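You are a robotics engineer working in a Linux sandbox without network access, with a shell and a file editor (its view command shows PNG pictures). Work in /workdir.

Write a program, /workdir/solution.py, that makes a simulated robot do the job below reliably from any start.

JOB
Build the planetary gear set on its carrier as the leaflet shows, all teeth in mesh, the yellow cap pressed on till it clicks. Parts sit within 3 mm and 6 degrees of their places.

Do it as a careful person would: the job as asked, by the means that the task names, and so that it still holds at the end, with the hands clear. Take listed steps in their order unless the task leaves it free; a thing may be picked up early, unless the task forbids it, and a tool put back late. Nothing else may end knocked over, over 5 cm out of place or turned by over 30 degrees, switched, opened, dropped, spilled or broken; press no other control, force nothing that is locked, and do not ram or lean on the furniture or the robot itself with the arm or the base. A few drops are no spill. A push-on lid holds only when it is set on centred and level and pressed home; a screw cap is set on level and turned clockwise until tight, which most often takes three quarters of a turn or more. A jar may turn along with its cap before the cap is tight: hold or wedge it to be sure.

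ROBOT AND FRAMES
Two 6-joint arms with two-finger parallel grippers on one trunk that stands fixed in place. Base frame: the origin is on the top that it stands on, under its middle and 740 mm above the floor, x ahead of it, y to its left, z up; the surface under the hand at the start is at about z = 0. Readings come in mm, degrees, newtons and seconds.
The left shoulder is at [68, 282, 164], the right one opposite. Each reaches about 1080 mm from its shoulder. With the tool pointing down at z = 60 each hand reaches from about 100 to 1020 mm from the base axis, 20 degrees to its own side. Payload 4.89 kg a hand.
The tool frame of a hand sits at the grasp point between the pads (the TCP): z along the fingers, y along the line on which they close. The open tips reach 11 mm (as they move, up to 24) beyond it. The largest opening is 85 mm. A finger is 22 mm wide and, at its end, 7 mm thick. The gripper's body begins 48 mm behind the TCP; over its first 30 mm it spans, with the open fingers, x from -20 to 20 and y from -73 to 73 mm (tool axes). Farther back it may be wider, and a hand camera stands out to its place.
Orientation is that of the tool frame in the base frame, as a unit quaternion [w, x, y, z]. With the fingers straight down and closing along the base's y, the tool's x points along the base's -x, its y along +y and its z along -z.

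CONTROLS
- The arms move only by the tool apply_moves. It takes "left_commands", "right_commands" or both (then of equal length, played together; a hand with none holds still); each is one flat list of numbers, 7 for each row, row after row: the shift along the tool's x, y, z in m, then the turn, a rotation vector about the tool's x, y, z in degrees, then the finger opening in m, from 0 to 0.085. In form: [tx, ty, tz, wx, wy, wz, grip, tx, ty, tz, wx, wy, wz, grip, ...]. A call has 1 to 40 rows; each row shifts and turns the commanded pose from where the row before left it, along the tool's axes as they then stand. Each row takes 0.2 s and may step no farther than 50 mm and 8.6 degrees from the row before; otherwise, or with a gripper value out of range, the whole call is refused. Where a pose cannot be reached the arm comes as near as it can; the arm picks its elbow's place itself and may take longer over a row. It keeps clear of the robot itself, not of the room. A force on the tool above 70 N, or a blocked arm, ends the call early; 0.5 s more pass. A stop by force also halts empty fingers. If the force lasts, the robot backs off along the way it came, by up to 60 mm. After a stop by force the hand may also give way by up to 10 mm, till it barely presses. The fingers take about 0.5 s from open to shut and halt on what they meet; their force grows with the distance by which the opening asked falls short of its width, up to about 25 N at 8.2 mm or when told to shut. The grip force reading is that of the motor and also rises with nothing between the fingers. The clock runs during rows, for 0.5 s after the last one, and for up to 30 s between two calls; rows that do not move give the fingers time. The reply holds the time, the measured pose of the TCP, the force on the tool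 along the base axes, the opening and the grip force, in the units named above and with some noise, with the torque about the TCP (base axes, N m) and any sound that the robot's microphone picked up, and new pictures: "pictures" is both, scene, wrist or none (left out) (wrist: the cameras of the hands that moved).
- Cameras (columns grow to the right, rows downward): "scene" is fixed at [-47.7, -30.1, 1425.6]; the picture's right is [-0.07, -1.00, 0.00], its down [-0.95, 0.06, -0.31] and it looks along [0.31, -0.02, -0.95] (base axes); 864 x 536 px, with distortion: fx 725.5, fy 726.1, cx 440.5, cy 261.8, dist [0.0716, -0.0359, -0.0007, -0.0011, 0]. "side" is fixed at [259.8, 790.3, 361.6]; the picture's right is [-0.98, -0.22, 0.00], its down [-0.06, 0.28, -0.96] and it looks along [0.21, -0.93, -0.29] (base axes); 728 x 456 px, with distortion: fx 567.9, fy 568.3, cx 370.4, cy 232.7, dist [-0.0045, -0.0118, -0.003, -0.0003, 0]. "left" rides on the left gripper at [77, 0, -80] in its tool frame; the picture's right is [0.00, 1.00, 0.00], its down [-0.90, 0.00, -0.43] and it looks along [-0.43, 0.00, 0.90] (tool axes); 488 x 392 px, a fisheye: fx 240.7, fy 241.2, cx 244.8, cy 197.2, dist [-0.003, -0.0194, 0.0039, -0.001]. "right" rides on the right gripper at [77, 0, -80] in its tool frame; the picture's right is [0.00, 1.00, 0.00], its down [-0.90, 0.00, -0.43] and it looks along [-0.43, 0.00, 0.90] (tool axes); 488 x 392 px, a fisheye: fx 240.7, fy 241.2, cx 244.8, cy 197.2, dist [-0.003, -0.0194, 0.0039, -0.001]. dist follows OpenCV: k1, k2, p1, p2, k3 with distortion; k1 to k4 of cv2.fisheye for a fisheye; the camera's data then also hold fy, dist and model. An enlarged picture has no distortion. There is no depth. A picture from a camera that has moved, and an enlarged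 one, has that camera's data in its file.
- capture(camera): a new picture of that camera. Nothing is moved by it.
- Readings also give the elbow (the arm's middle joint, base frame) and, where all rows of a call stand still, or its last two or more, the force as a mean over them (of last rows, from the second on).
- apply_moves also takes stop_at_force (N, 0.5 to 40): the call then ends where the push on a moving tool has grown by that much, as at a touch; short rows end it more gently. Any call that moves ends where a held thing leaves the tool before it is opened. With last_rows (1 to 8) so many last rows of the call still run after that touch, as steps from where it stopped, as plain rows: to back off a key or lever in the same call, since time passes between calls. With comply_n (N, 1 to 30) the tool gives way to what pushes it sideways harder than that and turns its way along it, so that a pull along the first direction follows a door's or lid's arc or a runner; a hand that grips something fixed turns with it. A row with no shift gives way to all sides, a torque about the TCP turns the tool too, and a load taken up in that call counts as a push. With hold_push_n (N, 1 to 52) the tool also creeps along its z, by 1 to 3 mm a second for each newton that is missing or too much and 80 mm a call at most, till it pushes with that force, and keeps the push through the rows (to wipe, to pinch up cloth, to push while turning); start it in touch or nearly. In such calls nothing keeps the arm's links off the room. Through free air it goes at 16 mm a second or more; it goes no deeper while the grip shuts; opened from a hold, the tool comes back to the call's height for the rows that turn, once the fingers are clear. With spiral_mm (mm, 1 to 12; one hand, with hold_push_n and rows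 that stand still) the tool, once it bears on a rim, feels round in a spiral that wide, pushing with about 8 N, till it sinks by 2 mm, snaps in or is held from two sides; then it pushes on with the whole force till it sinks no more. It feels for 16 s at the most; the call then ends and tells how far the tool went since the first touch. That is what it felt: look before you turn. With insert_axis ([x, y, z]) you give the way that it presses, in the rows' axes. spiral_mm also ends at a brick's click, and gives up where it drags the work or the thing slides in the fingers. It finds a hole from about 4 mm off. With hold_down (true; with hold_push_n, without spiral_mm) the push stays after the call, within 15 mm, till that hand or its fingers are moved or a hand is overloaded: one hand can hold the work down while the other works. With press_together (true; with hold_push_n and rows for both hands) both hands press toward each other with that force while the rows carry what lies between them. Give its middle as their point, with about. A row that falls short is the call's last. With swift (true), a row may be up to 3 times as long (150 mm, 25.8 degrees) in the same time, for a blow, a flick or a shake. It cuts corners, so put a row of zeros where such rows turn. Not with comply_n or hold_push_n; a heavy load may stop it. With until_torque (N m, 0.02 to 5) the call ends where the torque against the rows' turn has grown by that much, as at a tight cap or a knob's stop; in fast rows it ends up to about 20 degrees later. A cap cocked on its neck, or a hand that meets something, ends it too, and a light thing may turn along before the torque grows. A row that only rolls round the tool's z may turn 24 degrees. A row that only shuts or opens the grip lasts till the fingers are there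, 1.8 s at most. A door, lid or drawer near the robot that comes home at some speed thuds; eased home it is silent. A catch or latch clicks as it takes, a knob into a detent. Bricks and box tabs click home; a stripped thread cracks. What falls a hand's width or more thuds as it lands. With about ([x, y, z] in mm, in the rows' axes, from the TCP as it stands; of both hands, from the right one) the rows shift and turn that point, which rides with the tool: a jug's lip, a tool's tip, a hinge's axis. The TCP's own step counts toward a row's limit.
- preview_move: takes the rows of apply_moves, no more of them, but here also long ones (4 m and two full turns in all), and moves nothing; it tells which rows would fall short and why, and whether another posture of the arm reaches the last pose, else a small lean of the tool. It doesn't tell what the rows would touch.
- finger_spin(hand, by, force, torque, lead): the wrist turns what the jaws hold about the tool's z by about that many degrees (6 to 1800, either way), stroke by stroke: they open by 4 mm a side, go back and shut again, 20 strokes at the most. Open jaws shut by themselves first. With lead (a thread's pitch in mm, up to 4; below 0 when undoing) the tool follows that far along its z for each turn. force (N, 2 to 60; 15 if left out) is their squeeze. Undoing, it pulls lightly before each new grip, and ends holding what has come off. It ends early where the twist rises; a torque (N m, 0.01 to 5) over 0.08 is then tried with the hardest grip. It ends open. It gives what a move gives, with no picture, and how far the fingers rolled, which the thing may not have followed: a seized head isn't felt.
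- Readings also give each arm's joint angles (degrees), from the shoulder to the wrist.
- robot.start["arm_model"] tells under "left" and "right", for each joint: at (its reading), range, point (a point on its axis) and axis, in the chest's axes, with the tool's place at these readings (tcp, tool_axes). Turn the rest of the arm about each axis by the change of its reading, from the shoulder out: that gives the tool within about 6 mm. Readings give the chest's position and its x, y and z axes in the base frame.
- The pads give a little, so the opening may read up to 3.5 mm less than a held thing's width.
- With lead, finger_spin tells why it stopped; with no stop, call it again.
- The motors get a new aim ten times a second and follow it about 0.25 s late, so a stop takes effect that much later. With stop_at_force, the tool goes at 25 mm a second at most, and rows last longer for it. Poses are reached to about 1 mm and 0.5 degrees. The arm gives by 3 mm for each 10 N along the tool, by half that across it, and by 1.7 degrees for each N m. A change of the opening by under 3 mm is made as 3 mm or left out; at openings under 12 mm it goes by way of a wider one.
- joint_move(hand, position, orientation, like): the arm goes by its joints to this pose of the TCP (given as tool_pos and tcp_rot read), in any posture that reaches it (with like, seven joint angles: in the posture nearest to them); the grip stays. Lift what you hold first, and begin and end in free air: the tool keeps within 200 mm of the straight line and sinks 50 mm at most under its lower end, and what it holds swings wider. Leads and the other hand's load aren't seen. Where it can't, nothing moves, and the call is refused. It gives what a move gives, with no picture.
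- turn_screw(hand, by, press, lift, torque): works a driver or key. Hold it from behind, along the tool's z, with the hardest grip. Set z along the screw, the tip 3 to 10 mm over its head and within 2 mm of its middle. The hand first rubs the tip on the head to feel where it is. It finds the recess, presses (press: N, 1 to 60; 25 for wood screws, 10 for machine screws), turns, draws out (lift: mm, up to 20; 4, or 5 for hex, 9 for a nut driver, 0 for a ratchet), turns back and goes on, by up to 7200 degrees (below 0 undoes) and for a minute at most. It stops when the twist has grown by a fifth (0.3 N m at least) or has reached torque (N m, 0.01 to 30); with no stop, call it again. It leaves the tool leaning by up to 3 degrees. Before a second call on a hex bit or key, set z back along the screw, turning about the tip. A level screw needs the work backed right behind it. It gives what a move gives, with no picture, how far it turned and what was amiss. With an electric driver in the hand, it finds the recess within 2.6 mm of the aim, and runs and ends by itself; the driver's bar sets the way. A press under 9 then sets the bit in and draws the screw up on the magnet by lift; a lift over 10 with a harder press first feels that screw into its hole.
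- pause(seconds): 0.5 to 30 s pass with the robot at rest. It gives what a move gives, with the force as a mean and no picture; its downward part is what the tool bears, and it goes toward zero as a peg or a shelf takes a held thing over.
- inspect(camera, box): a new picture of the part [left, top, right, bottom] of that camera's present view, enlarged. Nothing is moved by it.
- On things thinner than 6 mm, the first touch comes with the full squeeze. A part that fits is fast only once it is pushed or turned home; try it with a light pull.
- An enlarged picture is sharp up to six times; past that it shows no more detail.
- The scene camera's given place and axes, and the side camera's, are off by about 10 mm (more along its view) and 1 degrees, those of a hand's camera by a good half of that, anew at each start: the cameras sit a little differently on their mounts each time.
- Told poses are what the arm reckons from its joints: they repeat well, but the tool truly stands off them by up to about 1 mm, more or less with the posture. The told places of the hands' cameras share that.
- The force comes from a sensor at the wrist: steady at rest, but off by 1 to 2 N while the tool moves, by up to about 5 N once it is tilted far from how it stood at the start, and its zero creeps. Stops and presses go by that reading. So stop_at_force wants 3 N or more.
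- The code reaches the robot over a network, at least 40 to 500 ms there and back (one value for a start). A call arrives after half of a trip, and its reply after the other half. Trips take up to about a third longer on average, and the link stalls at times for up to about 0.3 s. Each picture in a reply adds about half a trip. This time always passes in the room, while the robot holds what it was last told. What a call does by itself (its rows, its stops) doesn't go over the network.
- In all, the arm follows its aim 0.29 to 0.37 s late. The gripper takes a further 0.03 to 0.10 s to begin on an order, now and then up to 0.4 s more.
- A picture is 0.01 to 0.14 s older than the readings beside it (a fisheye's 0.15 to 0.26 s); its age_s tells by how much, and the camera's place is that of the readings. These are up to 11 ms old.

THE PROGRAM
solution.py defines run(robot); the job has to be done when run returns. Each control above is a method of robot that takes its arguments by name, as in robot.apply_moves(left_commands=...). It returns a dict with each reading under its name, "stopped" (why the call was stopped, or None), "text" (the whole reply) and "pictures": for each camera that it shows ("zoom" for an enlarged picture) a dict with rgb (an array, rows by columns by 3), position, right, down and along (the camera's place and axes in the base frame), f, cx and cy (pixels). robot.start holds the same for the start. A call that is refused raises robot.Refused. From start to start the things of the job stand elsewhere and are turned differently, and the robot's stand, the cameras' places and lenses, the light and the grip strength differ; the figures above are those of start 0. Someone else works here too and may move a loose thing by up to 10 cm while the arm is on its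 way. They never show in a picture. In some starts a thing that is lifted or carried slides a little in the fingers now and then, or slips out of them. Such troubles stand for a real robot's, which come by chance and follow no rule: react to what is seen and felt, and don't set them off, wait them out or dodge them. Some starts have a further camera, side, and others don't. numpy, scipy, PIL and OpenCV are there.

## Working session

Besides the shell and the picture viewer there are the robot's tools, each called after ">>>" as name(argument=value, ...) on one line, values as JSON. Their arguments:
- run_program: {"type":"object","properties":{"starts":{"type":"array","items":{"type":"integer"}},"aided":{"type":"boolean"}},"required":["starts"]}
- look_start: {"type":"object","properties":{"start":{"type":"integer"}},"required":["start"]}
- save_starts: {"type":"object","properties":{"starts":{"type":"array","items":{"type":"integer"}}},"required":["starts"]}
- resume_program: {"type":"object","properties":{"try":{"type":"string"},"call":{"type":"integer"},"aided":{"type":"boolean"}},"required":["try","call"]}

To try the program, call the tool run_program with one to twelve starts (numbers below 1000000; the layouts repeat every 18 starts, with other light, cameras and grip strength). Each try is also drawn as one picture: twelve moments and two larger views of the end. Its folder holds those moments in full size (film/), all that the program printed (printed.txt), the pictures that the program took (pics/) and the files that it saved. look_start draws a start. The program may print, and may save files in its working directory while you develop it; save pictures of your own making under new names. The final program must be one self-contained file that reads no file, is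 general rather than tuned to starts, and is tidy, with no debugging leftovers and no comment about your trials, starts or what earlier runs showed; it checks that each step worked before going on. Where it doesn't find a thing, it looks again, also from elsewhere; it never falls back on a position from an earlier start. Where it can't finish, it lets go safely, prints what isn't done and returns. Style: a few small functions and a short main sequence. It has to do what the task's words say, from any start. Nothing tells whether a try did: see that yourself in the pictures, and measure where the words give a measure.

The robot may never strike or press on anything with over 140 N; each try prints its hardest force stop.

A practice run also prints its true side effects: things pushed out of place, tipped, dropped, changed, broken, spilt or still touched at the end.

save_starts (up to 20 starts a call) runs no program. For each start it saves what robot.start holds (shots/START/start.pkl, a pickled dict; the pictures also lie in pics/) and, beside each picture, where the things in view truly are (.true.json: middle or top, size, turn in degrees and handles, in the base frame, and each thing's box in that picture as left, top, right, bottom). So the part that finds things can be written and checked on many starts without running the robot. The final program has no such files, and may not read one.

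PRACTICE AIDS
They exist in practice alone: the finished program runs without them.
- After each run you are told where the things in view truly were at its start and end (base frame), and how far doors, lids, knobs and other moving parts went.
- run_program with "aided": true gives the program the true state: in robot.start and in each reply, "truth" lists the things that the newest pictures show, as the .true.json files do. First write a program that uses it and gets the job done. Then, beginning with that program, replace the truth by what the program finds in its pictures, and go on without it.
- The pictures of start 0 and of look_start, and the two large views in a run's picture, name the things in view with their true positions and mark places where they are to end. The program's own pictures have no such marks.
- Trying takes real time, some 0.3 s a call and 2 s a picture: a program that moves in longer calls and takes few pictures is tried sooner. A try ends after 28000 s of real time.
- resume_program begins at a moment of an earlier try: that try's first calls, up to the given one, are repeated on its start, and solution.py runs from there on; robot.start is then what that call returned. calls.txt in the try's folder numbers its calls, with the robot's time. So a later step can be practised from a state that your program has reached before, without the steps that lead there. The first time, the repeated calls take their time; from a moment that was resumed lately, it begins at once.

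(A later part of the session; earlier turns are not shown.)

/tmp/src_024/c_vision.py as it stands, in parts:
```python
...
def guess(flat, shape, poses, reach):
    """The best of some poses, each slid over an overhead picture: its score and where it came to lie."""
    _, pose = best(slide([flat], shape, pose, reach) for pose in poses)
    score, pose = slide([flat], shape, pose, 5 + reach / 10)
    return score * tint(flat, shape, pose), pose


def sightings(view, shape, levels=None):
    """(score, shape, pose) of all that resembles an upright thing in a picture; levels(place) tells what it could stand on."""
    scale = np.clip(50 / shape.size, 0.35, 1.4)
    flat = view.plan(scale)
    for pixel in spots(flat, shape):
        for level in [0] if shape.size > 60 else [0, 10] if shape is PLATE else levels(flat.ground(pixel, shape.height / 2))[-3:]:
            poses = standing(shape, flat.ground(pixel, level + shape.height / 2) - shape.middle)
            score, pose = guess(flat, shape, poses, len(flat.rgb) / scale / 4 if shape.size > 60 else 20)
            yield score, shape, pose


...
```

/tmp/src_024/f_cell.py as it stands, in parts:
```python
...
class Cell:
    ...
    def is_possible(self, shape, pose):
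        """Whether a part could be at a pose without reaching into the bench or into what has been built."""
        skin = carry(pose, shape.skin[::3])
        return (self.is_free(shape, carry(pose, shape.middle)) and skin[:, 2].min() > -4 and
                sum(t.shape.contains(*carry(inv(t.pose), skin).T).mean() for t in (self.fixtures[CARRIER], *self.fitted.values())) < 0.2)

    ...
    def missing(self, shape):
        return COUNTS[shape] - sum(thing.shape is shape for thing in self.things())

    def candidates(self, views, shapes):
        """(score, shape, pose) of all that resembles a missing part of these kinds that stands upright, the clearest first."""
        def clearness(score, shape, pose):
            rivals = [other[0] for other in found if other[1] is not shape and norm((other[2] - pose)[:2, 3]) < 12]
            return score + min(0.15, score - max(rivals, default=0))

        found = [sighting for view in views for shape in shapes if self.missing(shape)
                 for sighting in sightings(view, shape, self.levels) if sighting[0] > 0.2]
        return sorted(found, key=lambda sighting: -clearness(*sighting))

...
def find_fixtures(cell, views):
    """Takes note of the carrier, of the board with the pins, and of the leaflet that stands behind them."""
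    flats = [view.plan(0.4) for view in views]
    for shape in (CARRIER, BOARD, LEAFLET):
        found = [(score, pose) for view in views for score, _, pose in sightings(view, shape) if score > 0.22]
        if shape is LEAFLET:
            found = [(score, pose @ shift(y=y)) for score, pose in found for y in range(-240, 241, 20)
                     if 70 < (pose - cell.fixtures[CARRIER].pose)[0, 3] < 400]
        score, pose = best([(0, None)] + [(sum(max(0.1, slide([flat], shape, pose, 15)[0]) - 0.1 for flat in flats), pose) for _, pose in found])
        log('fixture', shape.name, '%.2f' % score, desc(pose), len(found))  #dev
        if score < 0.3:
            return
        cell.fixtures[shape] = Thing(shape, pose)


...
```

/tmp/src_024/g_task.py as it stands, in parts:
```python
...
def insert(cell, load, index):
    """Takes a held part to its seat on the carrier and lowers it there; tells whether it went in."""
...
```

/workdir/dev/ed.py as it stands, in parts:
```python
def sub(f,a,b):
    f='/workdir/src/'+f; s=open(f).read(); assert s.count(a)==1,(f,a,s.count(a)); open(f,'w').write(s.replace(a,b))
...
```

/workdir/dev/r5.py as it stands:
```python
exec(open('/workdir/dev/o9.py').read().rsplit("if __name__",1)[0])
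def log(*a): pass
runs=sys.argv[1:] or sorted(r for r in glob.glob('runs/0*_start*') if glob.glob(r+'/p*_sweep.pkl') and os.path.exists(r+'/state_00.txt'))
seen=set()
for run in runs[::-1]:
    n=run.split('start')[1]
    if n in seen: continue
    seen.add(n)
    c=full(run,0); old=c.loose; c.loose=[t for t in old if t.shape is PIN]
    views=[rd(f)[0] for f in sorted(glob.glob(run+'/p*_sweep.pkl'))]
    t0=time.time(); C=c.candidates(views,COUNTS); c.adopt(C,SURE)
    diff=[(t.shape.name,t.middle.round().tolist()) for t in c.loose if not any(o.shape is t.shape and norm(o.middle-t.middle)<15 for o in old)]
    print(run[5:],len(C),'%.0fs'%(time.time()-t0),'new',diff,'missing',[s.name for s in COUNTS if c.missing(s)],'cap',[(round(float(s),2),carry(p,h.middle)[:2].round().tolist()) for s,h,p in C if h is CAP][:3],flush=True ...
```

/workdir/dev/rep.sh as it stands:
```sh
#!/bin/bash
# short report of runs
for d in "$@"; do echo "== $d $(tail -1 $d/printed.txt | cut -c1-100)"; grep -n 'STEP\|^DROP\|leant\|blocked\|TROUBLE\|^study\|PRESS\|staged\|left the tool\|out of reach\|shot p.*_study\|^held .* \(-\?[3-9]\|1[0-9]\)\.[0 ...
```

View /workdir/runs/024_start48/film.png

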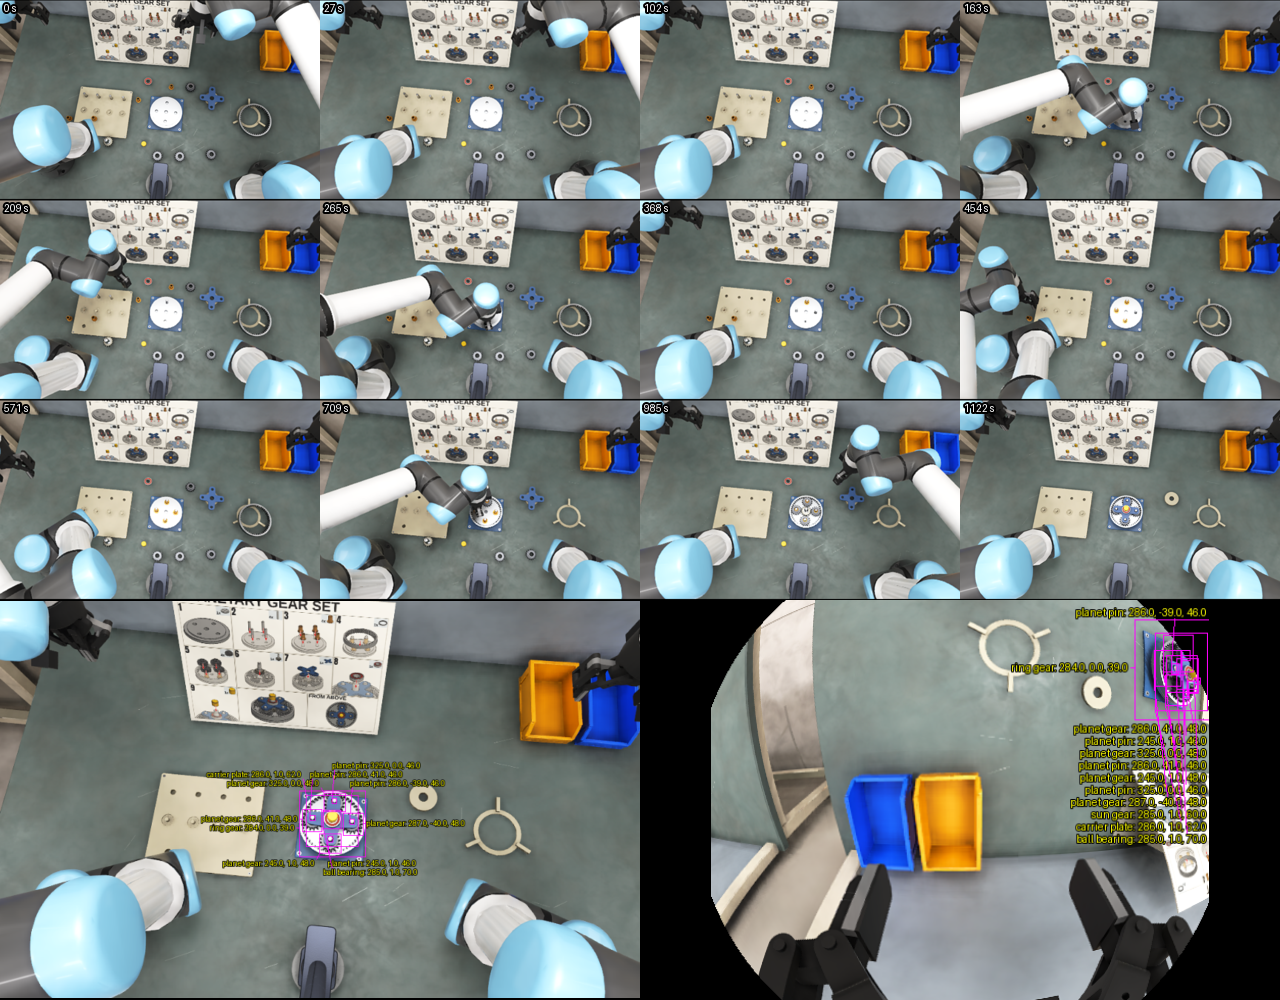

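```bash
cd /workdir && grep -h 'adopt ring\|adopt sun\|adopt carrier\|adopt ball' runs/024_*/log.txt | cut -c1-80 | paste - - - - | sed 's/tilt[^\t]*//g;s/adopt //g;s/  */ /g'; sed -n 320,326p runs/024_start48/log.txt | cut -c1-200; sed -n 355,392p runs/024_start48/log.txt | grep -v shot | cut -c1-170; grep -h 'adopt' runs/024_*/log.txt | awk '{for(i=1;i<=NF;i++) if($i ~ /^0\.[0-9][0-9]$/){ if($i<0.6) print; break}}'
```

```text
carrier plate 0.93 [474.23 -91.37 10. ] 	ring gear 0.86 [ 200.64 -256.49 0. ] 	sun gear 0.48 [521.03 505.91 0. ] 	carrier plate 0.93 [ 471.07 -188.65 10. ] 
ring gear 0.84 [ 231.85 -368.19 0. ] 	carrier plate 0.94 [420.35 -89.69 10. ] 	ring gear 0.78 [ 380.06 -340.52 0. ] 	sun gear 0.60 [479.56 432.82 0. ] 
carrier plate 0.94 [ 421.64 -189.08 10. ] 	ring gear 0.82 [ 289.3 -403.44 0. ] 	sun gear 0.54 [471.12 211.38 0. ] 	carrier plate 0.94 [ 369.72 -189.6 10. ] 
ring gear 0.75 [289.5 -6.67 0. ] 	sun gear 0.70 [142.05 221.29 0. ] 		
     also pin 0.88 [40.57 -0.48 20.86] tilt 0.2 yaw 0.1
     also pin 0.87 [ 0.4  39.99 22.19] tilt 0.2 yaw -0.3
     also pin 0.79 [-39.17   0.17  22.59] tilt 0.4 yaw 0.0
     also pin 0.65 [  0.53 -40.01  23.29] tilt 0.3 yaw -0.1
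STEP 8 call 266 time 484.1 cpu 191
TROUBLE found no way to take the ring gear [289.5   -6.67   8.5 ]
   l t487 [281.5  -3.9 169.5] miss [ 0.  -0.1  0.  -0.  -0.  -0. ] F [ 0.2 -0.1 -0.6] M [0.03, 0.0, 0.0] open 85.2 0.0  
hints [array([289.,  -7.,   8.])]
   r t530 [306.3  23.4 210.8] miss [-0.44  0.76  0.01  0.02 -0.26  0.12] F [-0.1  0.1  0.4] M [0.02, -0.04, 0.01] open 85.2 0.1  
   r t533 [245.5  56.8 210.6] miss [ 0.22 -0.13 -0.06 -0.05 -0.03 -0.1 ] F [0.3 0.2 0.5] M [0.0, 0.04, 0.01] open 85.2 0.0  
study ring gear [289.5   -6.67   8.5 ] 0.00 
hints [array([227., 385.,  11.]), array([223., 413.,  11.])]
   r t540 [ 460.1 -420.2  339.5] miss [ 0.1  -0.1  -0.5  -0.11  0.34  0.11] F [0.  0.  0.8] M [0.03, -0.01, 0.01] open 85.2 0.0  
   l t543 [310.3 366.6 197.2] miss [-0.09 -0.26 -0.45  0.04 -0.1  -0.12] F [0.2 0.  0.4] M [0.01, -0.01, -0.01] open 85.2 0.1  
   l t546 [324.1 435.2 197.2] miss [-0.65 -0.03 -0.26  0.02 -0.05 -0.06] F [ 0.7 -0.8 -0.4] M [0.12, 0.06, -0.03] open 85.2 0.0  
study ring gear [227.32 384.9   11.  ] 0.00 
   l t549 [308.3 409.3 197.3] miss [ 0.07  0.81 -0.35 -0.2  -0.16  0.08] F [0.3 0.4 0.4] M [-0.04, 0.02, 0.0] open 85.2 0.2  
   l t552 [311.4 478.8 197.3] miss [ 0.15 -0.03 -0.06  0.13 -0.09  0.01] F [-0.7 -0.7  0.3] M [0.09, -0.14, -0.05] open 85.2 0.0  
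study ring gear [223.33 412.82  11.  ] 0.00 
   l t556 [553.9 511.7 339.4] miss [ 0.81 -0.09 -0.2   0.12 -0.1   0.04] F [-0.8 -0.3 -0.8] M [0.04, -0.12, 0.02] open 85.2 0.1  
   l t561 [540.5  50.9 340. ] miss [ 0.42 -0.56  0.4  -0.15 -0.07  0.1 ] F [-0.6 -0.1 -0.7] M [0.02, -0.08, 0.0] open 85.2 0.1  
   l t566 [ 80.2 167.7 340.7] miss [-0.25  0.91  1.1  -0.08  0.08  0.18] F [-0.6 -0.2 -0.4] M [0.03, -0.11, 0.01] open 85.2 0.0  
   l t571 [278.8 473.3 324.8] miss [ 1.02 -0.55  0.19  0.08  0.18 -0.08] F [-0.1 -0.1  0. ] M [0.01, -0.05, -0.01] open 85.2 0.1  
   l t574 [460.7 419.3 340. ] miss [ 0.7  -0.6   0.   -0.11  0.11 -0.23] F [-0.2 -0.1 -0.9] M [0.01, -0.05, 0.01] open 85.2 0.0  
   r t577 [ 553.6 -513.5  339.9] miss [ 0.59 -0.2   0.3   0.34 -0.03 -0.06] F [-0.3  0.7  0.2] M [-0.07, -0.04, 0.0] open 85.2 0.1  
   r t582 [540.6 -52.3 339.9] miss [-0.55  0.23  0.3   0.18  0.18 -0.26] F [0.  0.7 0.5] M [-0.07, -0.02, 0.0] open 85.2 0.1  
   r t586 [  82.3 -167.6  339.1] miss [ 0.34 -0.88 -0.5   0.07 -0.25  0.14] F [0.  0.5 0.8] M [-0.01, -0.02, 0.0] open 85.2 0.0  
   r t592 [ 278.3 -475.5  324.2] miss [ 0.66 -0.29 -0.36 -0.23 -0.03 -0.  ] F [0.1 0.6 0.6] M [-0.03, -0.01, 0.01] open 85.2 0.1  
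hints [array([ 294., -368.,    9.]), array([290.,   1.,   8.]), array([306., 322.,   9.])]
   r t599 [ 326.8 -361.7  210.9] miss [-0.38 -0.45  0.11  0.11  0.01  0.14] F [-0.6  0.1  0.9] M [0.01, -0.08, 0.01] open 85.2 0.0  
   r t601 [ 311.6 -293.5  210.8] miss [-0.03 -0.32 -0.12  0.06  0.01  0.07] F [-0.2  0.3  0.5] M [-0.01, -0.06, 0.01] open 85.2 0.0  
study ring gear [ 293.82 -367.83    8.5 ] 0.73 [ 293.22 -368.69    6.7 ] tilt 5.1 yaw -51.2
PLAN ring gear [ 293.22 -368.69    6.7 ] tilt 5.1 yaw -51.2 | right [ 314.92 -312.2    37.64] tilt 5.1 yaw -21.2 
   r t610 [ 343.7 -406.1  182.5] miss [ 0.17 -0.42  0.6  -0.12 -0.19  0.06] F [-0.4  0.5  1.3] M [-0.06, -0.06, 0.01] open 85.2 0.1  
seen 0.77 [ 293.76 -368.49    6.62] tilt 5.2 yaw -51.1
   r t612 [ 312.6 -317.   102.4] miss [-0.08  0.23 -0.01 -0.13  0.11  0.03] F [-0.4  0.8  0.9] M [-0.1, -0.06, 0.0] open 85.2 0.0  
adopt sun gear 0.48 [521.03 505.91   0.  ] tilt 0.0 yaw 8.0
adopt planet gear 0.57 [104.31 -32.72   0.  ] tilt 0.0 yaw 20.0
adopt sun gear 0.54 [471.12 211.38   0.  ] tilt 0.0 yaw 20.0
```

```bash
cd /workdir && python3 - <<'EOF'
import sys; sys.path.insert(0,'/workdir/dev')
from ed import *
sub('f_cell.py','''        found = [sighting for view in views for shape in shapes if self.missing(shape)
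                 for sighting in sightings(view, shape, self.levels) if sighting[0] > 0.2]
''','''        found = [(score, shape, pose) for view in views for shape in shapes if self.missing(shape)
                 for score, pose in sightings(view, shape, self.levels) if score > 0.2 and self.is_possible(shape, pose)]
''')
sub('c_vision.py','''    """(score, shape, pose) of all that resembles an upright''','''    """(score, pose) of all that resembles an upright''')
sub('c_vision.py','''            score, pose = guess(flat, shape, poses, len(flat.rgb) / scale / 4 if shape.size > 60 else 20)
            yield score, shape, pose
''','''            yield guess(flat, shape, poses, len(flat.rgb) / scale / 4 if shape.size > 60 else 20)
''')
sub('f_cell.py',"for view in views for score, _, pose in sightings(view, shape) if score > 0.22]","for view in views for score, pose in sightings(view, shape) if score > 0.22]")
EOF
grep -h phases runs/024_*/log.txt | awk 'NF>4' | head; python3 dev/r5.py runs/024_start48 | cut -c1-200; ./mk.sh
```

```text
phases [ 1.16 -3.97 -3.81  1.66]
phases [ 1.16 -3.97 -3.81  1.66]
phases [ 1.16 -3.97 -3.81  1.66]
phases [ 1.16 -3.97 -3.81  1.66]
phases [ 3.01 -1.59 -3.56  1.22]
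phases [ 3.01 -1.59 -3.56  1.22]
phases [ 3.01 -1.59 -3.56  1.22]
phases [ 3.01 -1.59 -3.56  1.22]
phases [-1.61 -2.7  -2.32  1.25]
phases [-1.61 -2.7  -2.32  1.25]
024_start48 1553 124s new [('ring gear', [293.0, -370.0, 9.0])] missing [] cap [(0.94, [148.0, 80.0]), (0.87, [149.0, 77.0]), (0.32, [406.0, -14.0])]
```

>>> run_program(starts=[50,51,53,54,55,56,58,59,60,61], aided=true)

```text
start 50: the program ran to its end; ended at 881 s after 520 calls; force stops 0; side effects: none; picture: runs/025_start50/film.png
truly, at the start (base frame, mm): planet pin middle [377.0, 396.0, 26.0], turned -90.0 degrees; flanged bush middle [198.0, 145.0, 12.0], turned 38.0 degrees; planet gear middle [84.0, -223.0, 11.0], turned 125.0 degrees; planet pin middle [377.0, 342.0, 26.0], turned -90.0 degrees; flanged bush middle [262.0, 478.0, 12.0], turned -89.0 degrees; planet gear middle [481.0, -16.0, 11.0], turned -43.0 degrees; planet pin middle [377.0, 288.0, 26.0], turned -90.0 degrees; flanged bush middle [309.0, 465.0, 12.0], turned -69.0 degrees; planet gear middle [472.0, 149.0, 11.0], turned -120.0 degrees; planet pin middle [377.0, 234.0, 26.0], turned -90.0 degrees; flanged bush middle [239.0, 71.0, 12.0], turned 6.0 degrees; planet gear middle [248.0, -130.0, 11.0], turned -1.0 degrees; ring gear middle [370.0, -353.0, 14.0], turned 118.0 degrees; sun gear middle [473.0, 225.0, 36.0], turned -105.0 degrees; carrier plate middle [420.0, -140.0, 13.0], turned -90.0 degrees; ball bearing middle [48.0, 171.0, 5.0], turned 55.0 degrees
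truly, at the end (base frame, mm): planet pin middle [335.0, 10.0, 46.0], turned -155.0 degrees; flanged bush middle [336.0, 91.0, 46.0], turned 52.0 degrees; planet gear middle [335.0, 10.0, 48.0], turned 104.0 degrees; planet pin middle [295.0, 51.0, 46.0], turned -124.0 degrees; flanged bush middle [335.0, 10.0, 46.0], turned -158.0 degrees; planet gear middle [375.0, 50.0, 48.0], turned -32.0 degrees; planet pin middle [336.0, 90.0, 46.0], turned -123.0 degrees; flanged bush middle [295.0, 51.0, 46.0], turned -142.0 degrees; planet gear middle [335.0, 91.0, 48.0], turned -123.0 degrees; planet pin middle [375.0, 50.0, 46.0], turned -101.0 degrees; flanged bush middle [375.0, 50.0, 46.0], turned -8.0 degrees; planet gear middle [295.0, 51.0, 48.0], turned 13.0 degrees; ring gear middle [335.0, 51.0, 39.0], turned 143.0 degrees; sun gear middle [335.0, 50.0, 60.0], turned -114.0 degrees; carrier plate middle [336.0, 50.0, 62.0], turned -90.0 degrees; ball bearing middle [335.0, 51.0, 70.0], turned 100.0 degrees
The gear set is built.

start 51: the program ran to its end; ended at 1192 s after 641 calls; force stops 0; side effects: none; picture: runs/025_start51/film.png
truly, at the start (base frame, mm): planet pin middle [427.0, 346.0, 26.0], turned -90.0 degrees; flanged bush middle [489.0, 371.0, 9.0], turned -87.0 degrees; planet gear middle [319.0, -264.0, 11.0], turned -59.0 degrees; planet pin middle [427.0, 292.0, 26.0], turned -90.0 degrees; flanged bush middle [358.0, 258.0, 24.0], turned -90.0 degrees; planet gear middle [195.0, 77.0, 11.0], turned 109.0 degrees; planet pin middle [427.0, 238.0, 26.0], turned -90.0 degrees; flanged bush middle [250.0, 182.0, 12.0], turned 134.0 degrees; planet gear middle [288.0, -130.0, 11.0], turned -92.0 degrees; planet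 pin middle [427.0, 184.0, 26.0], turned -90.0 degrees; flanged bush middle [337.0, 128.0, 12.0], turned 19.0 degrees; planet gear middle [365.0, -135.0, 11.0], turned 0.0 degrees; ring gear middle [259.0, -413.0, 9.0], turned 154.0 degrees; sun gear middle [269.0, 94.0, 36.0], turned 81.0 degrees; carrier plate middle [470.0, -190.0, 13.0], turned -90.0 degrees; ball bearing middle [533.0, 70.0, 5.0], turned 45.0 degrees
truly, at the end (base frame, mm): planet pin middle [385.0, -40.0, 46.0], turned -131.0 degrees; flanged bush middle [385.0, -40.0, 46.0], turned -36.0 degrees; planet gear middle [385.0, -40.0, 48.0], turned -47.0 degrees; planet pin middle [345.0, 0.0, 46.0], turned -123.0 degrees; flanged bush middle [345.0, 0.0, 46.0], turned -121.0 degrees; planet gear middle [385.0, 41.0, 48.0], turned 109.0 degrees; planet pin middle [385.0, 40.0, 46.0], turned -101.0 degrees; flanged bush middle [385.0, 40.0, 46.0], turned 131.0 degrees; planet gear middle [344.0, 0.0, 48.0], turned -92.0 degrees; planet pin middle [425.0, 0.0, 46.0], turned -115.0 degrees; flanged bush middle [425.0, 0.0, 46.0], turned 34.0 degrees; planet gear middle [426.0, 0.0, 48.0], turned -3.0 degrees; ring gear middle [385.0, 0.0, 39.0], turned -102.0 degrees; sun gear middle [385.0, 0.0, 60.0], turned 59.0 degrees; carrier plate middle [385.0, 0.0, 62.0], turned -90.0 degrees; ball bearing middle [385.0, 0.0, 70.0], turned 35.0 degrees
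The gear set is built.

start 53: the program ran to its end; ended at 1163 s after 581 calls; force stops 0; side effects: none; picture: runs/025_start53/film.png
truly, at the start (base frame, mm): planet pin middle [427.0, 246.0, 26.0], turned -90.0 degrees; flanged bush middle [506.0, 285.0, 12.0], turned -117.0 degrees; planet gear middle [124.0, -92.0, 11.0], turned -91.0 degrees; planet pin middle [427.0, 192.0, 26.0], turned -90.0 degrees; flanged bush middle [468.0, 20.0, 12.0], turned 129.0 degrees; planet gear middle [317.0, -248.0, 11.0], turned 27.0 degrees; planet pin middle [427.0, 138.0, 26.0], turned -90.0 degrees; flanged bush middle [484.0, 102.0, 12.0], turned 172.0 degrees; planet gear middle [191.0, -231.0, 11.0], turned -41.0 degrees; planet pin middle [427.0, 84.0, 26.0], turned -90.0 degrees; flanged bush middle [247.0, -51.0, 12.0], turned -141.0 degrees; planet gear middle [554.0, -198.0, 11.0], turned 89.0 degrees; ring gear middle [325.0, -481.0, 14.0], turned 163.0 degrees; sun gear middle [146.0, -29.0, 36.0], turned -8.0 degrees; carrier plate middle [465.0, -291.0, 13.0], turned -88.0 degrees; ball bearing middle [325.0, 162.0, 17.0], turned -95.0 degrees
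truly, at the end (base frame, mm): planet pin middle [385.0, -140.0, 46.0], turned -138.0 degrees; flanged bush middle [385.0, -140.0, 46.0], turned -163.0 degrees; planet gear middle [124.0, -92.0, 11.0], turned -91.0 degrees; planet pin middle [345.0, -100.0, 46.0], turned -121.0 degrees; flanged bush middle [425.0, -99.0, 46.0], turned 114.0 degrees; planet gear middle [317.0, -248.0, 11.0], turned 27.0 degrees; planet pin middle [385.0, -60.0, 46.0], turned -121.0 degrees; flanged bush middle [345.0, -100.0, 46.0], turned 142.0 degrees; planet gear middle [191.0, -231.0, 11.0], turned -41.0 degrees; planet pin middle [425.0, -100.0, 46.0], turned -105.0 degrees; flanged bush middle [385.0, -60.0, 46.0], turned -155.0 degrees; planet gear middle [554.0, -198.0, 11.0], turned 89.0 degrees; ring gear middle [325.0, -481.0, 14.0], turned 163.0 degrees; sun gear middle [146.0, -29.0, 36.0], turned -8.0 degrees; carrier plate middle [465.0, -291.0, 13.0], turned -88.0 degrees; ball bearing middle [325.0, 162.0, 17.0], turned -95.0 degrees
Not done: could not fit the ring gear. Still to be fitted: ring gear, planet gear, planet gear, planet gear, planet gear, sun gear, carrier plate, bearing, cap.

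start 54: the program ran to its end; ended at 810 s after 489 calls; force stops 0; side effects: none; picture: runs/025_start54/film.png
truly, at the start (base frame, mm): planet pin middle [427.0, 246.0, 26.0], turned -90.0 degrees; flanged bush middle [403.0, 299.0, 12.0], turned 151.0 degrees; planet gear middle [501.0, -105.0, 11.0], turned 164.0 degrees; planet pin middle [427.0, 192.0, 26.0], turned -90.0 degrees; flanged bush middle [514.0, 27.0, 12.0], turned -74.0 degrees; planet gear middle [228.0, -132.0, 11.0], turned -2.0 degrees; planet pin middle [427.0, 138.0, 26.0], turned -90.0 degrees; flanged bush middle [181.0, 25.0, 12.0], turned 95.0 degrees; planet gear middle [313.0, -348.0, 11.0], turned -140.0 degrees; planet pin middle [427.0, 84.0, 26.0], turned -90.0 degrees; flanged bush middle [248.0, 62.0, 12.0], turned -112.0 degrees; planet gear middle [258.0, -1.0, 11.0], turned -165.0 degrees; ring gear middle [366.0, -514.0, 11.0], turned -146.0 degrees; sun gear middle [193.0, 148.0, 36.0], turned 118.0 degrees; carrier plate middle [468.0, -284.0, 13.0], turned -100.0 degrees; ball bearing middle [503.0, -39.0, 5.0], turned 11.0 degrees
truly, at the end (base frame, mm): planet pin middle [385.0, -140.0, 46.0], turned -125.0 degrees; flanged bush middle [385.0, -140.0, 46.0], turned 164.0 degrees; planet gear middle [425.0, -102.0, 48.0], turned 178.0 degrees; planet pin middle [345.0, -99.0, 46.0], turned -125.0 degrees; flanged bush middle [425.0, -101.0, 46.0], turned -85.0 degrees; planet gear middle [344.0, -100.0, 48.0], turned -14.0 degrees; planet pin middle [385.0, -60.0, 46.0], turned -103.0 degrees; flanged bush middle [345.0, -99.0, 46.0], turned 103.0 degrees; planet gear middle [385.0, -140.0, 48.0], turned -103.0 degrees; planet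 pin middle [425.0, -101.0, 46.0], turned -103.0 degrees; flanged bush middle [385.0, -60.0, 46.0], turned -124.0 degrees; planet gear middle [385.0, -60.0, 48.0], turned -172.0 degrees; ring gear middle [385.0, -99.0, 39.0], turned -98.0 degrees; sun gear middle [385.0, -99.0, 60.0], turned 140.0 degrees; carrier plate middle [385.0, -100.0, 62.0], turned -91.0 degrees; ball bearing middle [385.0, -99.0, 70.0], turned 11.0 degrees
The gear set is built.

start 55: the program ran to its end; ended at 990 s after 484 calls; force stops 0; side effects: none; picture: runs/025_start55/film.png
truly, at the start (base frame, mm): planet pin middle [427.0, 396.0, 26.0], turned -90.0 degrees; flanged bush middle [531.0, 298.0, 12.0], turned -1.0 degrees; planet gear middle [311.0, -107.0, 11.0], turned 170.0 degrees; planet pin middle [427.0, 342.0, 26.0], turned -90.0 degrees; flanged bush middle [362.0, 363.0, 24.0], turned 80.0 degrees; planet gear middle [206.0, 53.0, 11.0], turned 136.0 degrees; planet pin middle [427.0, 288.0, 26.0], turned -90.0 degrees; flanged bush middle [213.0, 364.0, 12.0], turned 51.0 degrees; planet gear middle [294.0, 169.0, 11.0], turned 165.0 degrees; planet pin middle [427.0, 234.0, 26.0], turned -90.0 degrees; flanged bush middle [219.0, 180.0, 12.0], turned -131.0 degrees; planet gear middle [137.0, -72.0, 11.0], turned 80.0 degrees; ring gear middle [382.0, -374.0, 11.0], turned 71.0 degrees; sun gear middle [175.0, 256.0, 36.0], turned 22.0 degrees; carrier plate middle [470.0, -140.0, 13.0], turned -90.0 degrees; ball bearing middle [272.0, 348.0, 17.0], turned 135.0 degrees
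truly, at the end (base frame, mm): planet pin middle [385.0, 10.0, 46.0], turned -136.0 degrees; flanged bush middle [384.0, 90.0, 46.0], turned -30.0 degrees; planet gear middle [344.0, 49.0, 48.0], turned 166.0 degrees; planet pin middle [345.0, 50.0, 46.0], turned -136.0 degrees; flanged bush middle [345.0, 49.0, 46.0], turned 35.0 degrees; planet gear middle [384.0, 90.0, 48.0], turned 165.0 degrees; planet pin middle [385.0, 90.0, 46.0], turned -103.0 degrees; flanged bush middle [385.0, 10.0, 46.0], turned 6.0 degrees; planet gear middle [425.0, 50.0, 48.0], turned 166.0 degrees; planet pin middle [425.0, 50.0, 46.0], turned -102.0 degrees; flanged bush middle [425.0, 49.0, 46.0], turned -113.0 degrees; planet gear middle [385.0, 10.0, 48.0], turned 55.0 degrees; ring gear middle [385.0, 49.0, 39.0], turned 97.0 degrees; sun gear middle [385.0, 50.0, 60.0], turned 26.0 degrees; carrier plate middle [385.0, 49.0, 62.0], turned -90.0 degrees; ball bearing middle [385.0, 50.0, 70.0], turned 106.0 degrees
The gear set is built.

start 56: the program ran to its end; ended at 1192 s after 580 calls; force stops 0; side effects: none; picture: runs/025_start56/film.png
truly, at the start (base frame, mm): planet pin middle [427.0, 346.0, 26.0], turned -90.0 degrees; flanged bush middle [463.0, 235.0, 24.0], turned -77.0 degrees; planet gear middle [207.0, -117.0, 11.0], turned 66.0 degrees; planet pin middle [427.0, 292.0, 26.0], turned -90.0 degrees; flanged bush middle [333.0, 408.0, 9.0], turned 4.0 degrees; planet gear middle [302.0, -232.0, 11.0], turned -160.0 degrees; planet pin middle [427.0, 238.0, 26.0], turned -90.0 degrees; flanged bush middle [505.0, 390.0, 12.0], turned 94.0 degrees; planet gear middle [506.0, -9.0, 11.0], turned 150.0 degrees; planet pin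 middle [427.0, 184.0, 26.0], turned -90.0 degrees; flanged bush middle [239.0, -18.0, 12.0], turned 132.0 degrees; planet gear middle [614.0, -241.0, 11.0], turned -158.0 degrees; ring gear middle [301.0, -434.0, 9.0], turned 174.0 degrees; sun gear middle [449.0, 402.0, 36.0], turned -35.0 degrees; carrier plate middle [470.0, -190.0, 13.0], turned -90.0 degrees; ball bearing middle [524.0, 89.0, 5.0], turned -164.0 degrees
truly, at the end (base frame, mm): planet pin middle [385.0, -40.0, 46.0], turned -122.0 degrees; flanged bush middle [385.0, -40.0, 46.0], turned -110.0 degrees; planet gear middle [385.0, 40.0, 48.0], turned 56.0 degrees; planet pin middle [345.0, 0.0, 46.0], turned -135.0 degrees; flanged bush middle [385.0, 40.0, 46.0], turned 161.0 degrees; planet gear middle [345.0, 0.0, 48.0], turned -145.0 degrees; planet pin middle [385.0, 40.0, 46.0], turned -122.0 degrees; flanged bush middle [345.0, 0.0, 46.0], turned 50.0 degrees; planet gear middle [425.0, 0.0, 48.0], turned 145.0 degrees; planet pin middle [425.0, 0.0, 46.0], turned -104.0 degrees; flanged bush middle [425.0, 0.0, 46.0], turned 117.0 degrees; planet gear middle [385.0, -40.0, 48.0], turned -125.0 degrees; ring gear middle [385.0, 0.0, 39.0], turned -128.0 degrees; sun gear middle [385.0, 0.0, 60.0], turned -90.0 degrees; carrier plate middle [385.0, 1.0, 62.0], turned -90.0 degrees; ball bearing middle [385.0, 0.0, 70.0], turned 151.0 degrees
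The gear set is built.

start 58: the program ran to its end; ended at 1428 s after 729 calls; force stops 0; side effects: none; picture: runs/025_start58/film.png
truly, at the start (base frame, mm): planet pin middle [427.0, 346.0, 26.0], turned -90.0 degrees; flanged bush middle [300.0, 268.0, 24.0], turned 119.0 degrees; planet gear middle [253.0, -37.0, 11.0], turned -105.0 degrees; planet pin middle [427.0, 292.0, 26.0], turned -90.0 degrees; flanged bush middle [396.0, 137.0, 12.0], turned -99.0 degrees; planet gear middle [276.0, -155.0, 11.0], turned 134.0 degrees; planet pin middle [427.0, 238.0, 26.0], turned -90.0 degrees; flanged bush middle [250.0, 297.0, 12.0], turned 52.0 degrees; planet gear middle [147.0, 34.0, 11.0], turned -50.0 degrees; planet pin middle [427.0, 184.0, 26.0], turned -90.0 degrees; flanged bush middle [494.0, 49.0, 12.0], turned 143.0 degrees; planet gear middle [140.0, -216.0, 11.0], turned 162.0 degrees; ring gear middle [231.0, -369.0, 9.0], turned 104.0 degrees; sun gear middle [552.0, 297.0, 18.0], turned 108.0 degrees; carrier plate middle [470.0, -190.0, 13.0], turned -90.0 degrees; ball bearing middle [549.0, -14.0, 5.0], turned -86.0 degrees
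truly, at the end (base frame, mm): planet pin middle [385.0, -39.0, 46.0], turned -135.0 degrees; flanged bush middle [385.0, 41.0, 46.0], turned 104.0 degrees; planet gear middle [253.0, -37.0, 11.0], turned -105.0 degrees; planet pin middle [345.0, 1.0, 46.0], turned -124.0 degrees; flanged bush middle [385.0, -39.0, 46.0], turned -124.0 degrees; planet gear middle [276.0, -155.0, 11.0], turned 134.0 degrees; planet pin middle [385.0, 40.0, 46.0], turned -119.0 degrees; flanged bush middle [345.0, 0.0, 46.0], turned -58.0 degrees; planet gear middle [147.0, 34.0, 11.0], turned -50.0 degrees; planet pin middle [425.0, 0.0, 46.0], turned -106.0 degrees; flanged bush middle [425.0, 1.0, 46.0], turned 112.0 degrees; planet gear middle [140.0, -216.0, 11.0], turned 162.0 degrees; ring gear middle [231.0, -369.0, 9.0], turned 104.0 degrees; sun gear middle [552.0, 297.0, 18.0], turned 108.0 degrees; carrier plate middle [470.0, -190.0, 13.0], turned -90.0 degrees; ball bearing middle [549.0, -14.0, 5.0], turned -86.0 degrees
Not done: could not fit the ring gear. Still to be fitted: ring gear, planet gear, planet gear, planet gear, planet gear, sun gear, carrier plate, bearing, cap.

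start 59: the program ran to its end; ended at 991 s after 521 calls; force stops 0; side effects: none; picture: runs/025_start59/film.png
truly, at the start (base frame, mm): planet pin middle [427.0, 346.0, 26.0], turned -90.0 degrees; flanged bush middle [484.0, 145.0, 12.0], turned -61.0 degrees; planet gear middle [351.0, -136.0, 11.0], turned -58.0 degrees; planet pin middle [427.0, 292.0, 26.0], turned -90.0 degrees; flanged bush middle [286.0, 66.0, 12.0], turned -24.0 degrees; planet gear middle [252.0, -3.0, 11.0], turned -105.0 degrees; planet pin middle [427.0, 238.0, 26.0], turned -90.0 degrees; flanged bush middle [166.0, 159.0, 12.0], turned 69.0 degrees; planet gear middle [512.0, 37.0, 11.0], turned 170.0 degrees; planet pin middle [427.0, 184.0, 26.0], turned -90.0 degrees; flanged bush middle [251.0, -101.0, 12.0], turned 64.0 degrees; planet gear middle [173.0, 66.0, 11.0], turned 96.0 degrees; ring gear middle [202.0, -242.0, 9.0], turned -113.0 degrees; sun gear middle [239.0, 308.0, 36.0], turned 99.0 degrees; carrier plate middle [470.0, -190.0, 13.0], turned -90.0 degrees; ball bearing middle [329.0, 278.0, 17.0], turned 19.0 degrees
truly, at the end (base frame, mm): planet pin middle [385.0, -40.0, 46.0], turned -135.0 degrees; flanged bush middle [385.0, 40.0, 46.0], turned -89.0 degrees; planet gear middle [346.0, 0.0, 48.0], turned -55.0 degrees; planet pin middle [345.0, 0.0, 46.0], turned -123.0 degrees; flanged bush middle [425.0, 0.0, 46.0], turned -38.0 degrees; planet gear middle [385.0, 39.0, 48.0], turned -122.0 degrees; planet pin middle [385.0, 40.0, 46.0], turned -104.0 degrees; flanged bush middle [385.0, -40.0, 46.0], turned 84.0 degrees; planet gear middle [425.0, 0.0, 48.0], turned 170.0 degrees; planet pin middle [425.0, 0.0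, 46.0], turned -105.0 degrees; flanged bush middle [346.0, 0.0, 46.0], turned 64.0 degrees; planet gear middle [385.0, -40.0, 48.0], turned 102.0 degrees; ring gear middle [385.0, 0.0, 39.0], turned -97.0 degrees; sun gear middle [385.0, 0.0, 60.0], turned 89.0 degrees; carrier plate middle [386.0, 0.0, 62.0], turned -90.0 degrees; ball bearing middle [385.0, 0.0, 70.0], turned 4.0 degrees
The gear set is built.

start 60: the program ran to its end; ended at 1257 s after 558 calls; force stops 0; side effects: none; picture: runs/025_start60/film.png
truly, at the start (base frame, mm): planet pin middle [427.0, 346.0, 26.0], turned -90.0 degrees; flanged bush middle [315.0, 119.0, 12.0], turned 63.0 degrees; planet gear middle [249.0, -236.0, 11.0], turned 29.0 degrees; planet pin middle [427.0, 292.0, 26.0], turned -90.0 degrees; flanged bush middle [500.0, 386.0, 12.0], turned -168.0 degrees; planet gear middle [255.0, -10.0, 11.0], turned 25.0 degrees; planet pin middle [427.0, 238.0, 26.0], turned -90.0 degrees; flanged bush middle [362.0, 436.0, 12.0], turned 149.0 degrees; planet gear middle [279.0, -139.0, 11.0], turned -21.0 degrees; planet pin middle [427.0, 184.0, 26.0], turned -90.0 degrees; flanged bush middle [556.0, 35.0, 12.0], turned -74.0 degrees; planet gear middle [554.0, -27.0, 11.0], turned 142.0 degrees; ring gear middle [387.0, -385.0, 11.0], turned -4.0 degrees; sun gear middle [209.0, 308.0, 36.0], turned 67.0 degrees; carrier plate middle [476.0, -190.0, 13.0], turned -99.0 degrees; ball bearing middle [583.0, 285.0, 5.0], turned 53.0 degrees
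truly, at the end (base frame, mm): planet pin middle [384.0, -40.0, 46.0], turned -138.0 degrees; flanged bush middle [384.0, 40.0, 46.0], turned 61.0 degrees; planet gear middle [249.0, -236.0, 11.0], turned 29.0 degrees; planet pin middle [345.0, 1.0, 46.0], turned -124.0 degrees; flanged bush middle [344.0, 1.0, 46.0], turned 146.0 degrees; planet gear middle [255.0, -10.0, 11.0], turned 25.0 degrees; planet pin middle [385.0, 40.0, 46.0], turned -104.0 degrees; flanged bush middle [384.0, -40.0, 46.0], turned 87.0 degrees; planet gear middle [279.0, -139.0, 11.0], turned -21.0 degrees; planet pin middle [424.0, 0.0, 46.0], turned -102.0 degrees; flanged bush middle [424.0, 0.0, 46.0], turned -76.0 degrees; planet gear middle [554.0, -27.0, 11.0], turned 142.0 degrees; ring gear middle [387.0, -385.0, 11.0], turned -4.0 degrees; sun gear middle [209.0, 308.0, 36.0], turned 67.0 degrees; carrier plate middle [476.0, -190.0, 13.0], turned -99.0 degrees; ball bearing middle [583.0, 285.0, 5.0], turned 53.0 degrees
Not done: could not fit the ring gear. Still to be fitted: ring gear, planet gear, planet gear, planet gear, planet gear, sun gear, carrier plate, bearing, cap.

start 61: the program ran to its end; ended at 1216 s after 751 calls; force stops 0; side effects: none; picture: runs/025_start61/film.png
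truly, at the start (base frame, mm): planet pin middle [377.0, 296.0, 26.0], turned -90.0 degrees; flanged bush middle [332.0, 140.0, 24.0], turned 43.0 degrees; planet gear middle [460.0, -22.0, 11.0], turned -114.0 degrees; planet pin middle [377.0, 242.0, 26.0], turned -90.0 degrees; flanged bush middle [162.0, 312.0, 12.0], turned -73.0 degrees; planet gear middle [130.0, 19.0, 11.0], turned -5.0 degrees; planet pin middle [377.0, 188.0, 26.0], turned -90.0 degrees; flanged bush middle [181.0, 267.0, 12.0], turned -120.0 degrees; planet gear middle [113.0, -299.0, 11.0], turned 170.0 degrees; planet pin middle [377.0, 134.0, 26.0], turned -90.0 degrees; flanged bush middle [194.0, -115.0, 12.0], turned -125.0 degrees; planet gear middle [313.0, -259.0, 11.0], turned 60.0 degrees; ring gear middle [341.0, -455.0, 11.0], turned 174.0 degrees; sun gear middle [207.0, -15.0, 36.0], turned -91.0 degrees; carrier plate middle [420.0, -240.0, 13.0], turned -90.0 degrees; ball bearing middle [279.0, 313.0, 17.0], turned -144.0 degrees
truly, at the end (base frame, mm): planet pin middle [335.0, -90.0, 46.0], turned -135.0 degrees; flanged bush middle [335.0, -10.0, 46.0], turned 28.0 degrees; planet gear middle [375.0, -49.0, 48.0], turned -121.0 degrees; planet pin middle [295.0, -50.0, 46.0], turned -119.0 degrees; flanged bush middle [295.0, -50.0, 46.0], turned -89.0 degrees; planet gear middle [335.0, -10.0, 48.0], turned 13.0 degrees; planet pin middle [335.0, -10.0, 46.0], turned -102.0 degrees; flanged bush middle [335.0, -90.0, 46.0], turned -117.0 degrees; planet gear middle [335.0, -90.0, 48.0], turned -121.0 degrees; planet pin middle [375.0, -50.0, 46.0], turned -103.0 degrees; flanged bush middle [375.0, -50.0, 46.0], turned -140.0 degrees; planet gear middle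 [295.0, -50.0, 48.0], turned 81.0 degrees; ring gear middle [335.0, -50.0, 39.0], turned -142.0 degrees; sun gear middle [335.0, -50.0, 60.0], turned -115.0 degrees; carrier plate middle [335.0, -49.0, 62.0], turned -90.0 degrees; ball bearing middle [335.0, -50.0, 70.0], turned -159.0 degrees
The gear set is built.
```

```bash
cd /workdir; N=5 dev/rep.sh runs/025_start{53,58,60}; N=14 dev/rep.sh runs/025_start{50,51,54,55,56,59,61}
```

```text
== runs/025_start53 Not done: could not fit the ring gear. Still to be fitted: ring gear, planet gear, planet gear, plan
 s1 111:held 0.5 moved [ 2.8 -0.0 -3.5] turned [0.0 2.0 0.0]
 s8 346:T the right hand cannot take the ring gear after all [ 326.2 -480.7 13.8]
 s8 380:study ring gear [ 324.2 -481.6 8.5 ] 0.7 [ 326.3 -480.8 5. ] tilt 4.9 yaw 155.3 p075 
 s8 387:T the right hand cannot take the ring gear after all [ 325.7 -480.6 13.9]
 s8 421:study ring gear [ 324.2 -481.6 8.5 ] 0.7 [ 326.3 -480.7 5.1] tilt 4.8 yaw -152.1 p096 
== runs/025_start58 Not done: could not fit the ring gear. Still to be fitted: ring gear, planet gear, planet gear, plan
 s 70:study sun gear [ 380.8 -389.3 12. ] 0.1 [ 411.2 -358.9 30.8] tilt 111.6 yaw -129.0 p009 [sun gear, [552, 297, 18], 109]
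 s 76:study sun gear [398.7 129.8 12. ] 0.1 [398.5 143.0 -2.8] tilt 2.9 yaw -7.9 p011 [sun gear, [552, 297, 18], 109]
 s 81:study sun gear [549.4 291.1 12. ] 0.4 [518.9 294.7 24.8] tilt 108.3 yaw 16.8 p013 [sun gear, [552, 297, 18], 109]
 s0 97:held 0.6 moved [0.1 0.6 4.8] turned [ 0.4 -0.4 0.0]
 s3 178:held 0.6 moved [0.1 0.4 3.4] turned [ 0.3 -0.7 0.0]
== runs/025_start60 Not done: could not fit the ring gear. Still to be fitted: ring gear, planet gear, planet gear, plan
 s8 320:T the right hand cannot take the ring gear after all [ 386.9 -385.3 10.8]
 s8 354:study ring gear [ 386.4 -386.0 8.5 ] 0.7 [ 387.0 -384.9 3.2] tilt 2.7 yaw -101.3 p071 
 s8 361:T the right hand cannot take the ring gear after all [ 387.0 -385.1 10.7]
 s8 395:study ring gear [ 386.4 -386.0 8.5 ] 0.7 [ 387.1 -385.1 2.2] tilt 2.1 yaw 3.7 p092 
 s8 402:T the right hand cannot take the ring gear after all [ 387.1 -385.4 10.7 ]
== runs/025_start50 The gear set is built.
 s3 167:held 0.5 moved [-0.9 0.3 14.4] turned [ 0.7 -6.1 0.6]
 s5 224:held 0.7 moved [-0.0 0.0 5.5] turned [ 0.2 0.3 -0.0]
 s7 285:held 0.7 moved [ 0.9 0.6 -4.2] turned [1.2 4.3 0.8 ]
 s16 591:T the cap is not where it was [180.4 189.7 8.2]
 s16 625:study cap [179.4 189.7 8.5 ] 0.6 [180.4 189.3 0.3] tilt 0.5 yaw -180.0 p113 
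 s17 657:PRESS 25 0.4 True
== runs/025_start51 The gear set is built.
 s6 253:held 0.8 moved [ 0.0 -0.2 6.3] turned [-0.3 -0.8 -0.0]
 s7 275:T the bush is not where it was [491.6 370.5 12.2]
 s7 309:study bush [491.6 370.5 12.2] 0.7 [476.3 370.2 11.3] tilt 98.7 yaw 1.0 p063 [bush, [489, 371, 9], 99]
 s8 355:T the fingers did not get hold of the ring gear [ 258.5 -414.2 8.8]
 s8 389:study ring gear [ 231.3 -552.4 11. ] 0.6 [ 260.5 -511.2 0.8] tilt 1.3 yaw 0.8 p090 
 s8 405:held 0.3 moved [-0.1 -0.1 5.5] turned [-0.5 0.3 3.6]
 s13 599:held 0.5 moved [-0.4 -0.5 3.4] turned [-0.3 0.6 -2.5]
 s15 673:T the bearing is not where it was [532.4 69.5 5.3]
 s15 709:study bearing [532.2 68.7 5. ] 0.9 [532.1 69.3 0.6] tilt 0.8 yaw -0.0 p154 
 s15 719:T the bearing is not where it was [532.2 69.3 5.6]
 s15 755:study bearing [532.2 68.7 5. ] 0.9 [532.9 69.7 0.4] tilt 3.6 yaw -154.3 p176 
 s17 818:PRESS 25 0.5 True
== runs/025_start54 The gear set is built.
 s17 618:PRESS 25 0.4 True
== runs/025_start55 The gear set is built.
 s17 609:PRESS 25 0.3 True
== runs/025_start56 The gear set is built.
 s 69:study bush [330.8 409.1 12. ] 0.6 [333.7 396.6 11.8] tilt 100.4 yaw 88.3 p009 [bush, [333, 408, 9], 99]
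 s5 223:T the bush is not where it was [464.1 235.7 12.5]
 s5 259:study bush [465.9 229.7 12.2] 0.9 [463.5 235.3 11.9] tilt 0.6 yaw 0.0 p056 [bush, [333, 408, 9], 99]
 s13 565:held 0.1 moved [ 0.1 0.1 16.0] turned [ 0.2 -0.0 -2.4]
 s13 609:study sun gear [ 291.1 -181.4 11. ] 0.4 [ 302.0 -162.1 2.8] tilt 36.6 yaw -58.2 p122 [sun gear, [309, -183, 32], 37]
 s17 729:PRESS 25 1.1 True
== runs/025_start59 The gear set is built.
 s0 80:held 0.5 moved [ 0.1 0.2 16.6] turned [ 0.1 0.0 -0.0]
 s5 222:held 0.7 moved [-0.0 0.1 6.1] turned [ 0.5 -0.2 0.0]
 s11 420: r t637 [ 351.6 -135.1 58.5] open 0.0 31.1 SLIP row 3
 s11 421:T the planet gear slipped out of the fingers [ 351.3 -135.2 19.4]
 s11 459:study planet gear [ 351.8 -136.0 11. ] 0.8 [ 351.2 -135.5 -0.0] tilt 0.2 yaw -56.3 p084 
 s17 656:PRESS 25 0.8 True
== runs/025_start61 The gear set is built.
 s6 254:T the fingers did not get hold of the bush [181.2 267.2 12.4]
 s6 289:study bush [ 95.6 301.1 11. ] 0.9 [ 92.2 303.0 0.1 ] tilt 0.6 yaw 0.0 p059 
 s12 574:PLAN planet gear [ 113.0 -299.2 0. ] tilt 0.0 yaw 12.0 | right [ 118.4 -289.1 25.3] tilt 48.0 yaw 62.0 staged
 s12 578:T the planet gear is not where it was [ 113.0 -299.2 11. ]
 s12 614:study planet gear [ 113.0 -299.2 11. ] 0.8 [ 113.1 -298.7 -0.4] tilt 0.3 yaw -9.3 p110 
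 s12 671:PLAN planet gear [ 113.1 -298.7 -0.4] tilt 0.3 yaw -9.3 | right [ 118.2 -288.5 24.9] tilt 48.0 yaw 62.9 staged
 s12 690:PLAN planet gear [ 306. -183.1 21.9 ] tilt 90.0 yaw -0.0 | right [ 307.9 -208.4 33.1] tilt 43.0 yaw 86.2 staged
 s12 694:T the planet gear is not where it was [ 306. -194.1 21.9 ]
 s12 728:study planet gear [ 327.0 -197.4 11. ] 0.4 [ 306.7 -182.7 23.6] tilt 89.4 yaw -89.8 p134 [planet gear, [307, -194, 22], 90]
 s12 732:PLAN planet gear [ 306.7 -182.7 23.6] tilt 89.4 yaw -89.8 | right [ 308.9 -207.9 35.1] tilt 42.3 yaw 86.5 staged
 s17 904:PRESS 25 0.4 True
```

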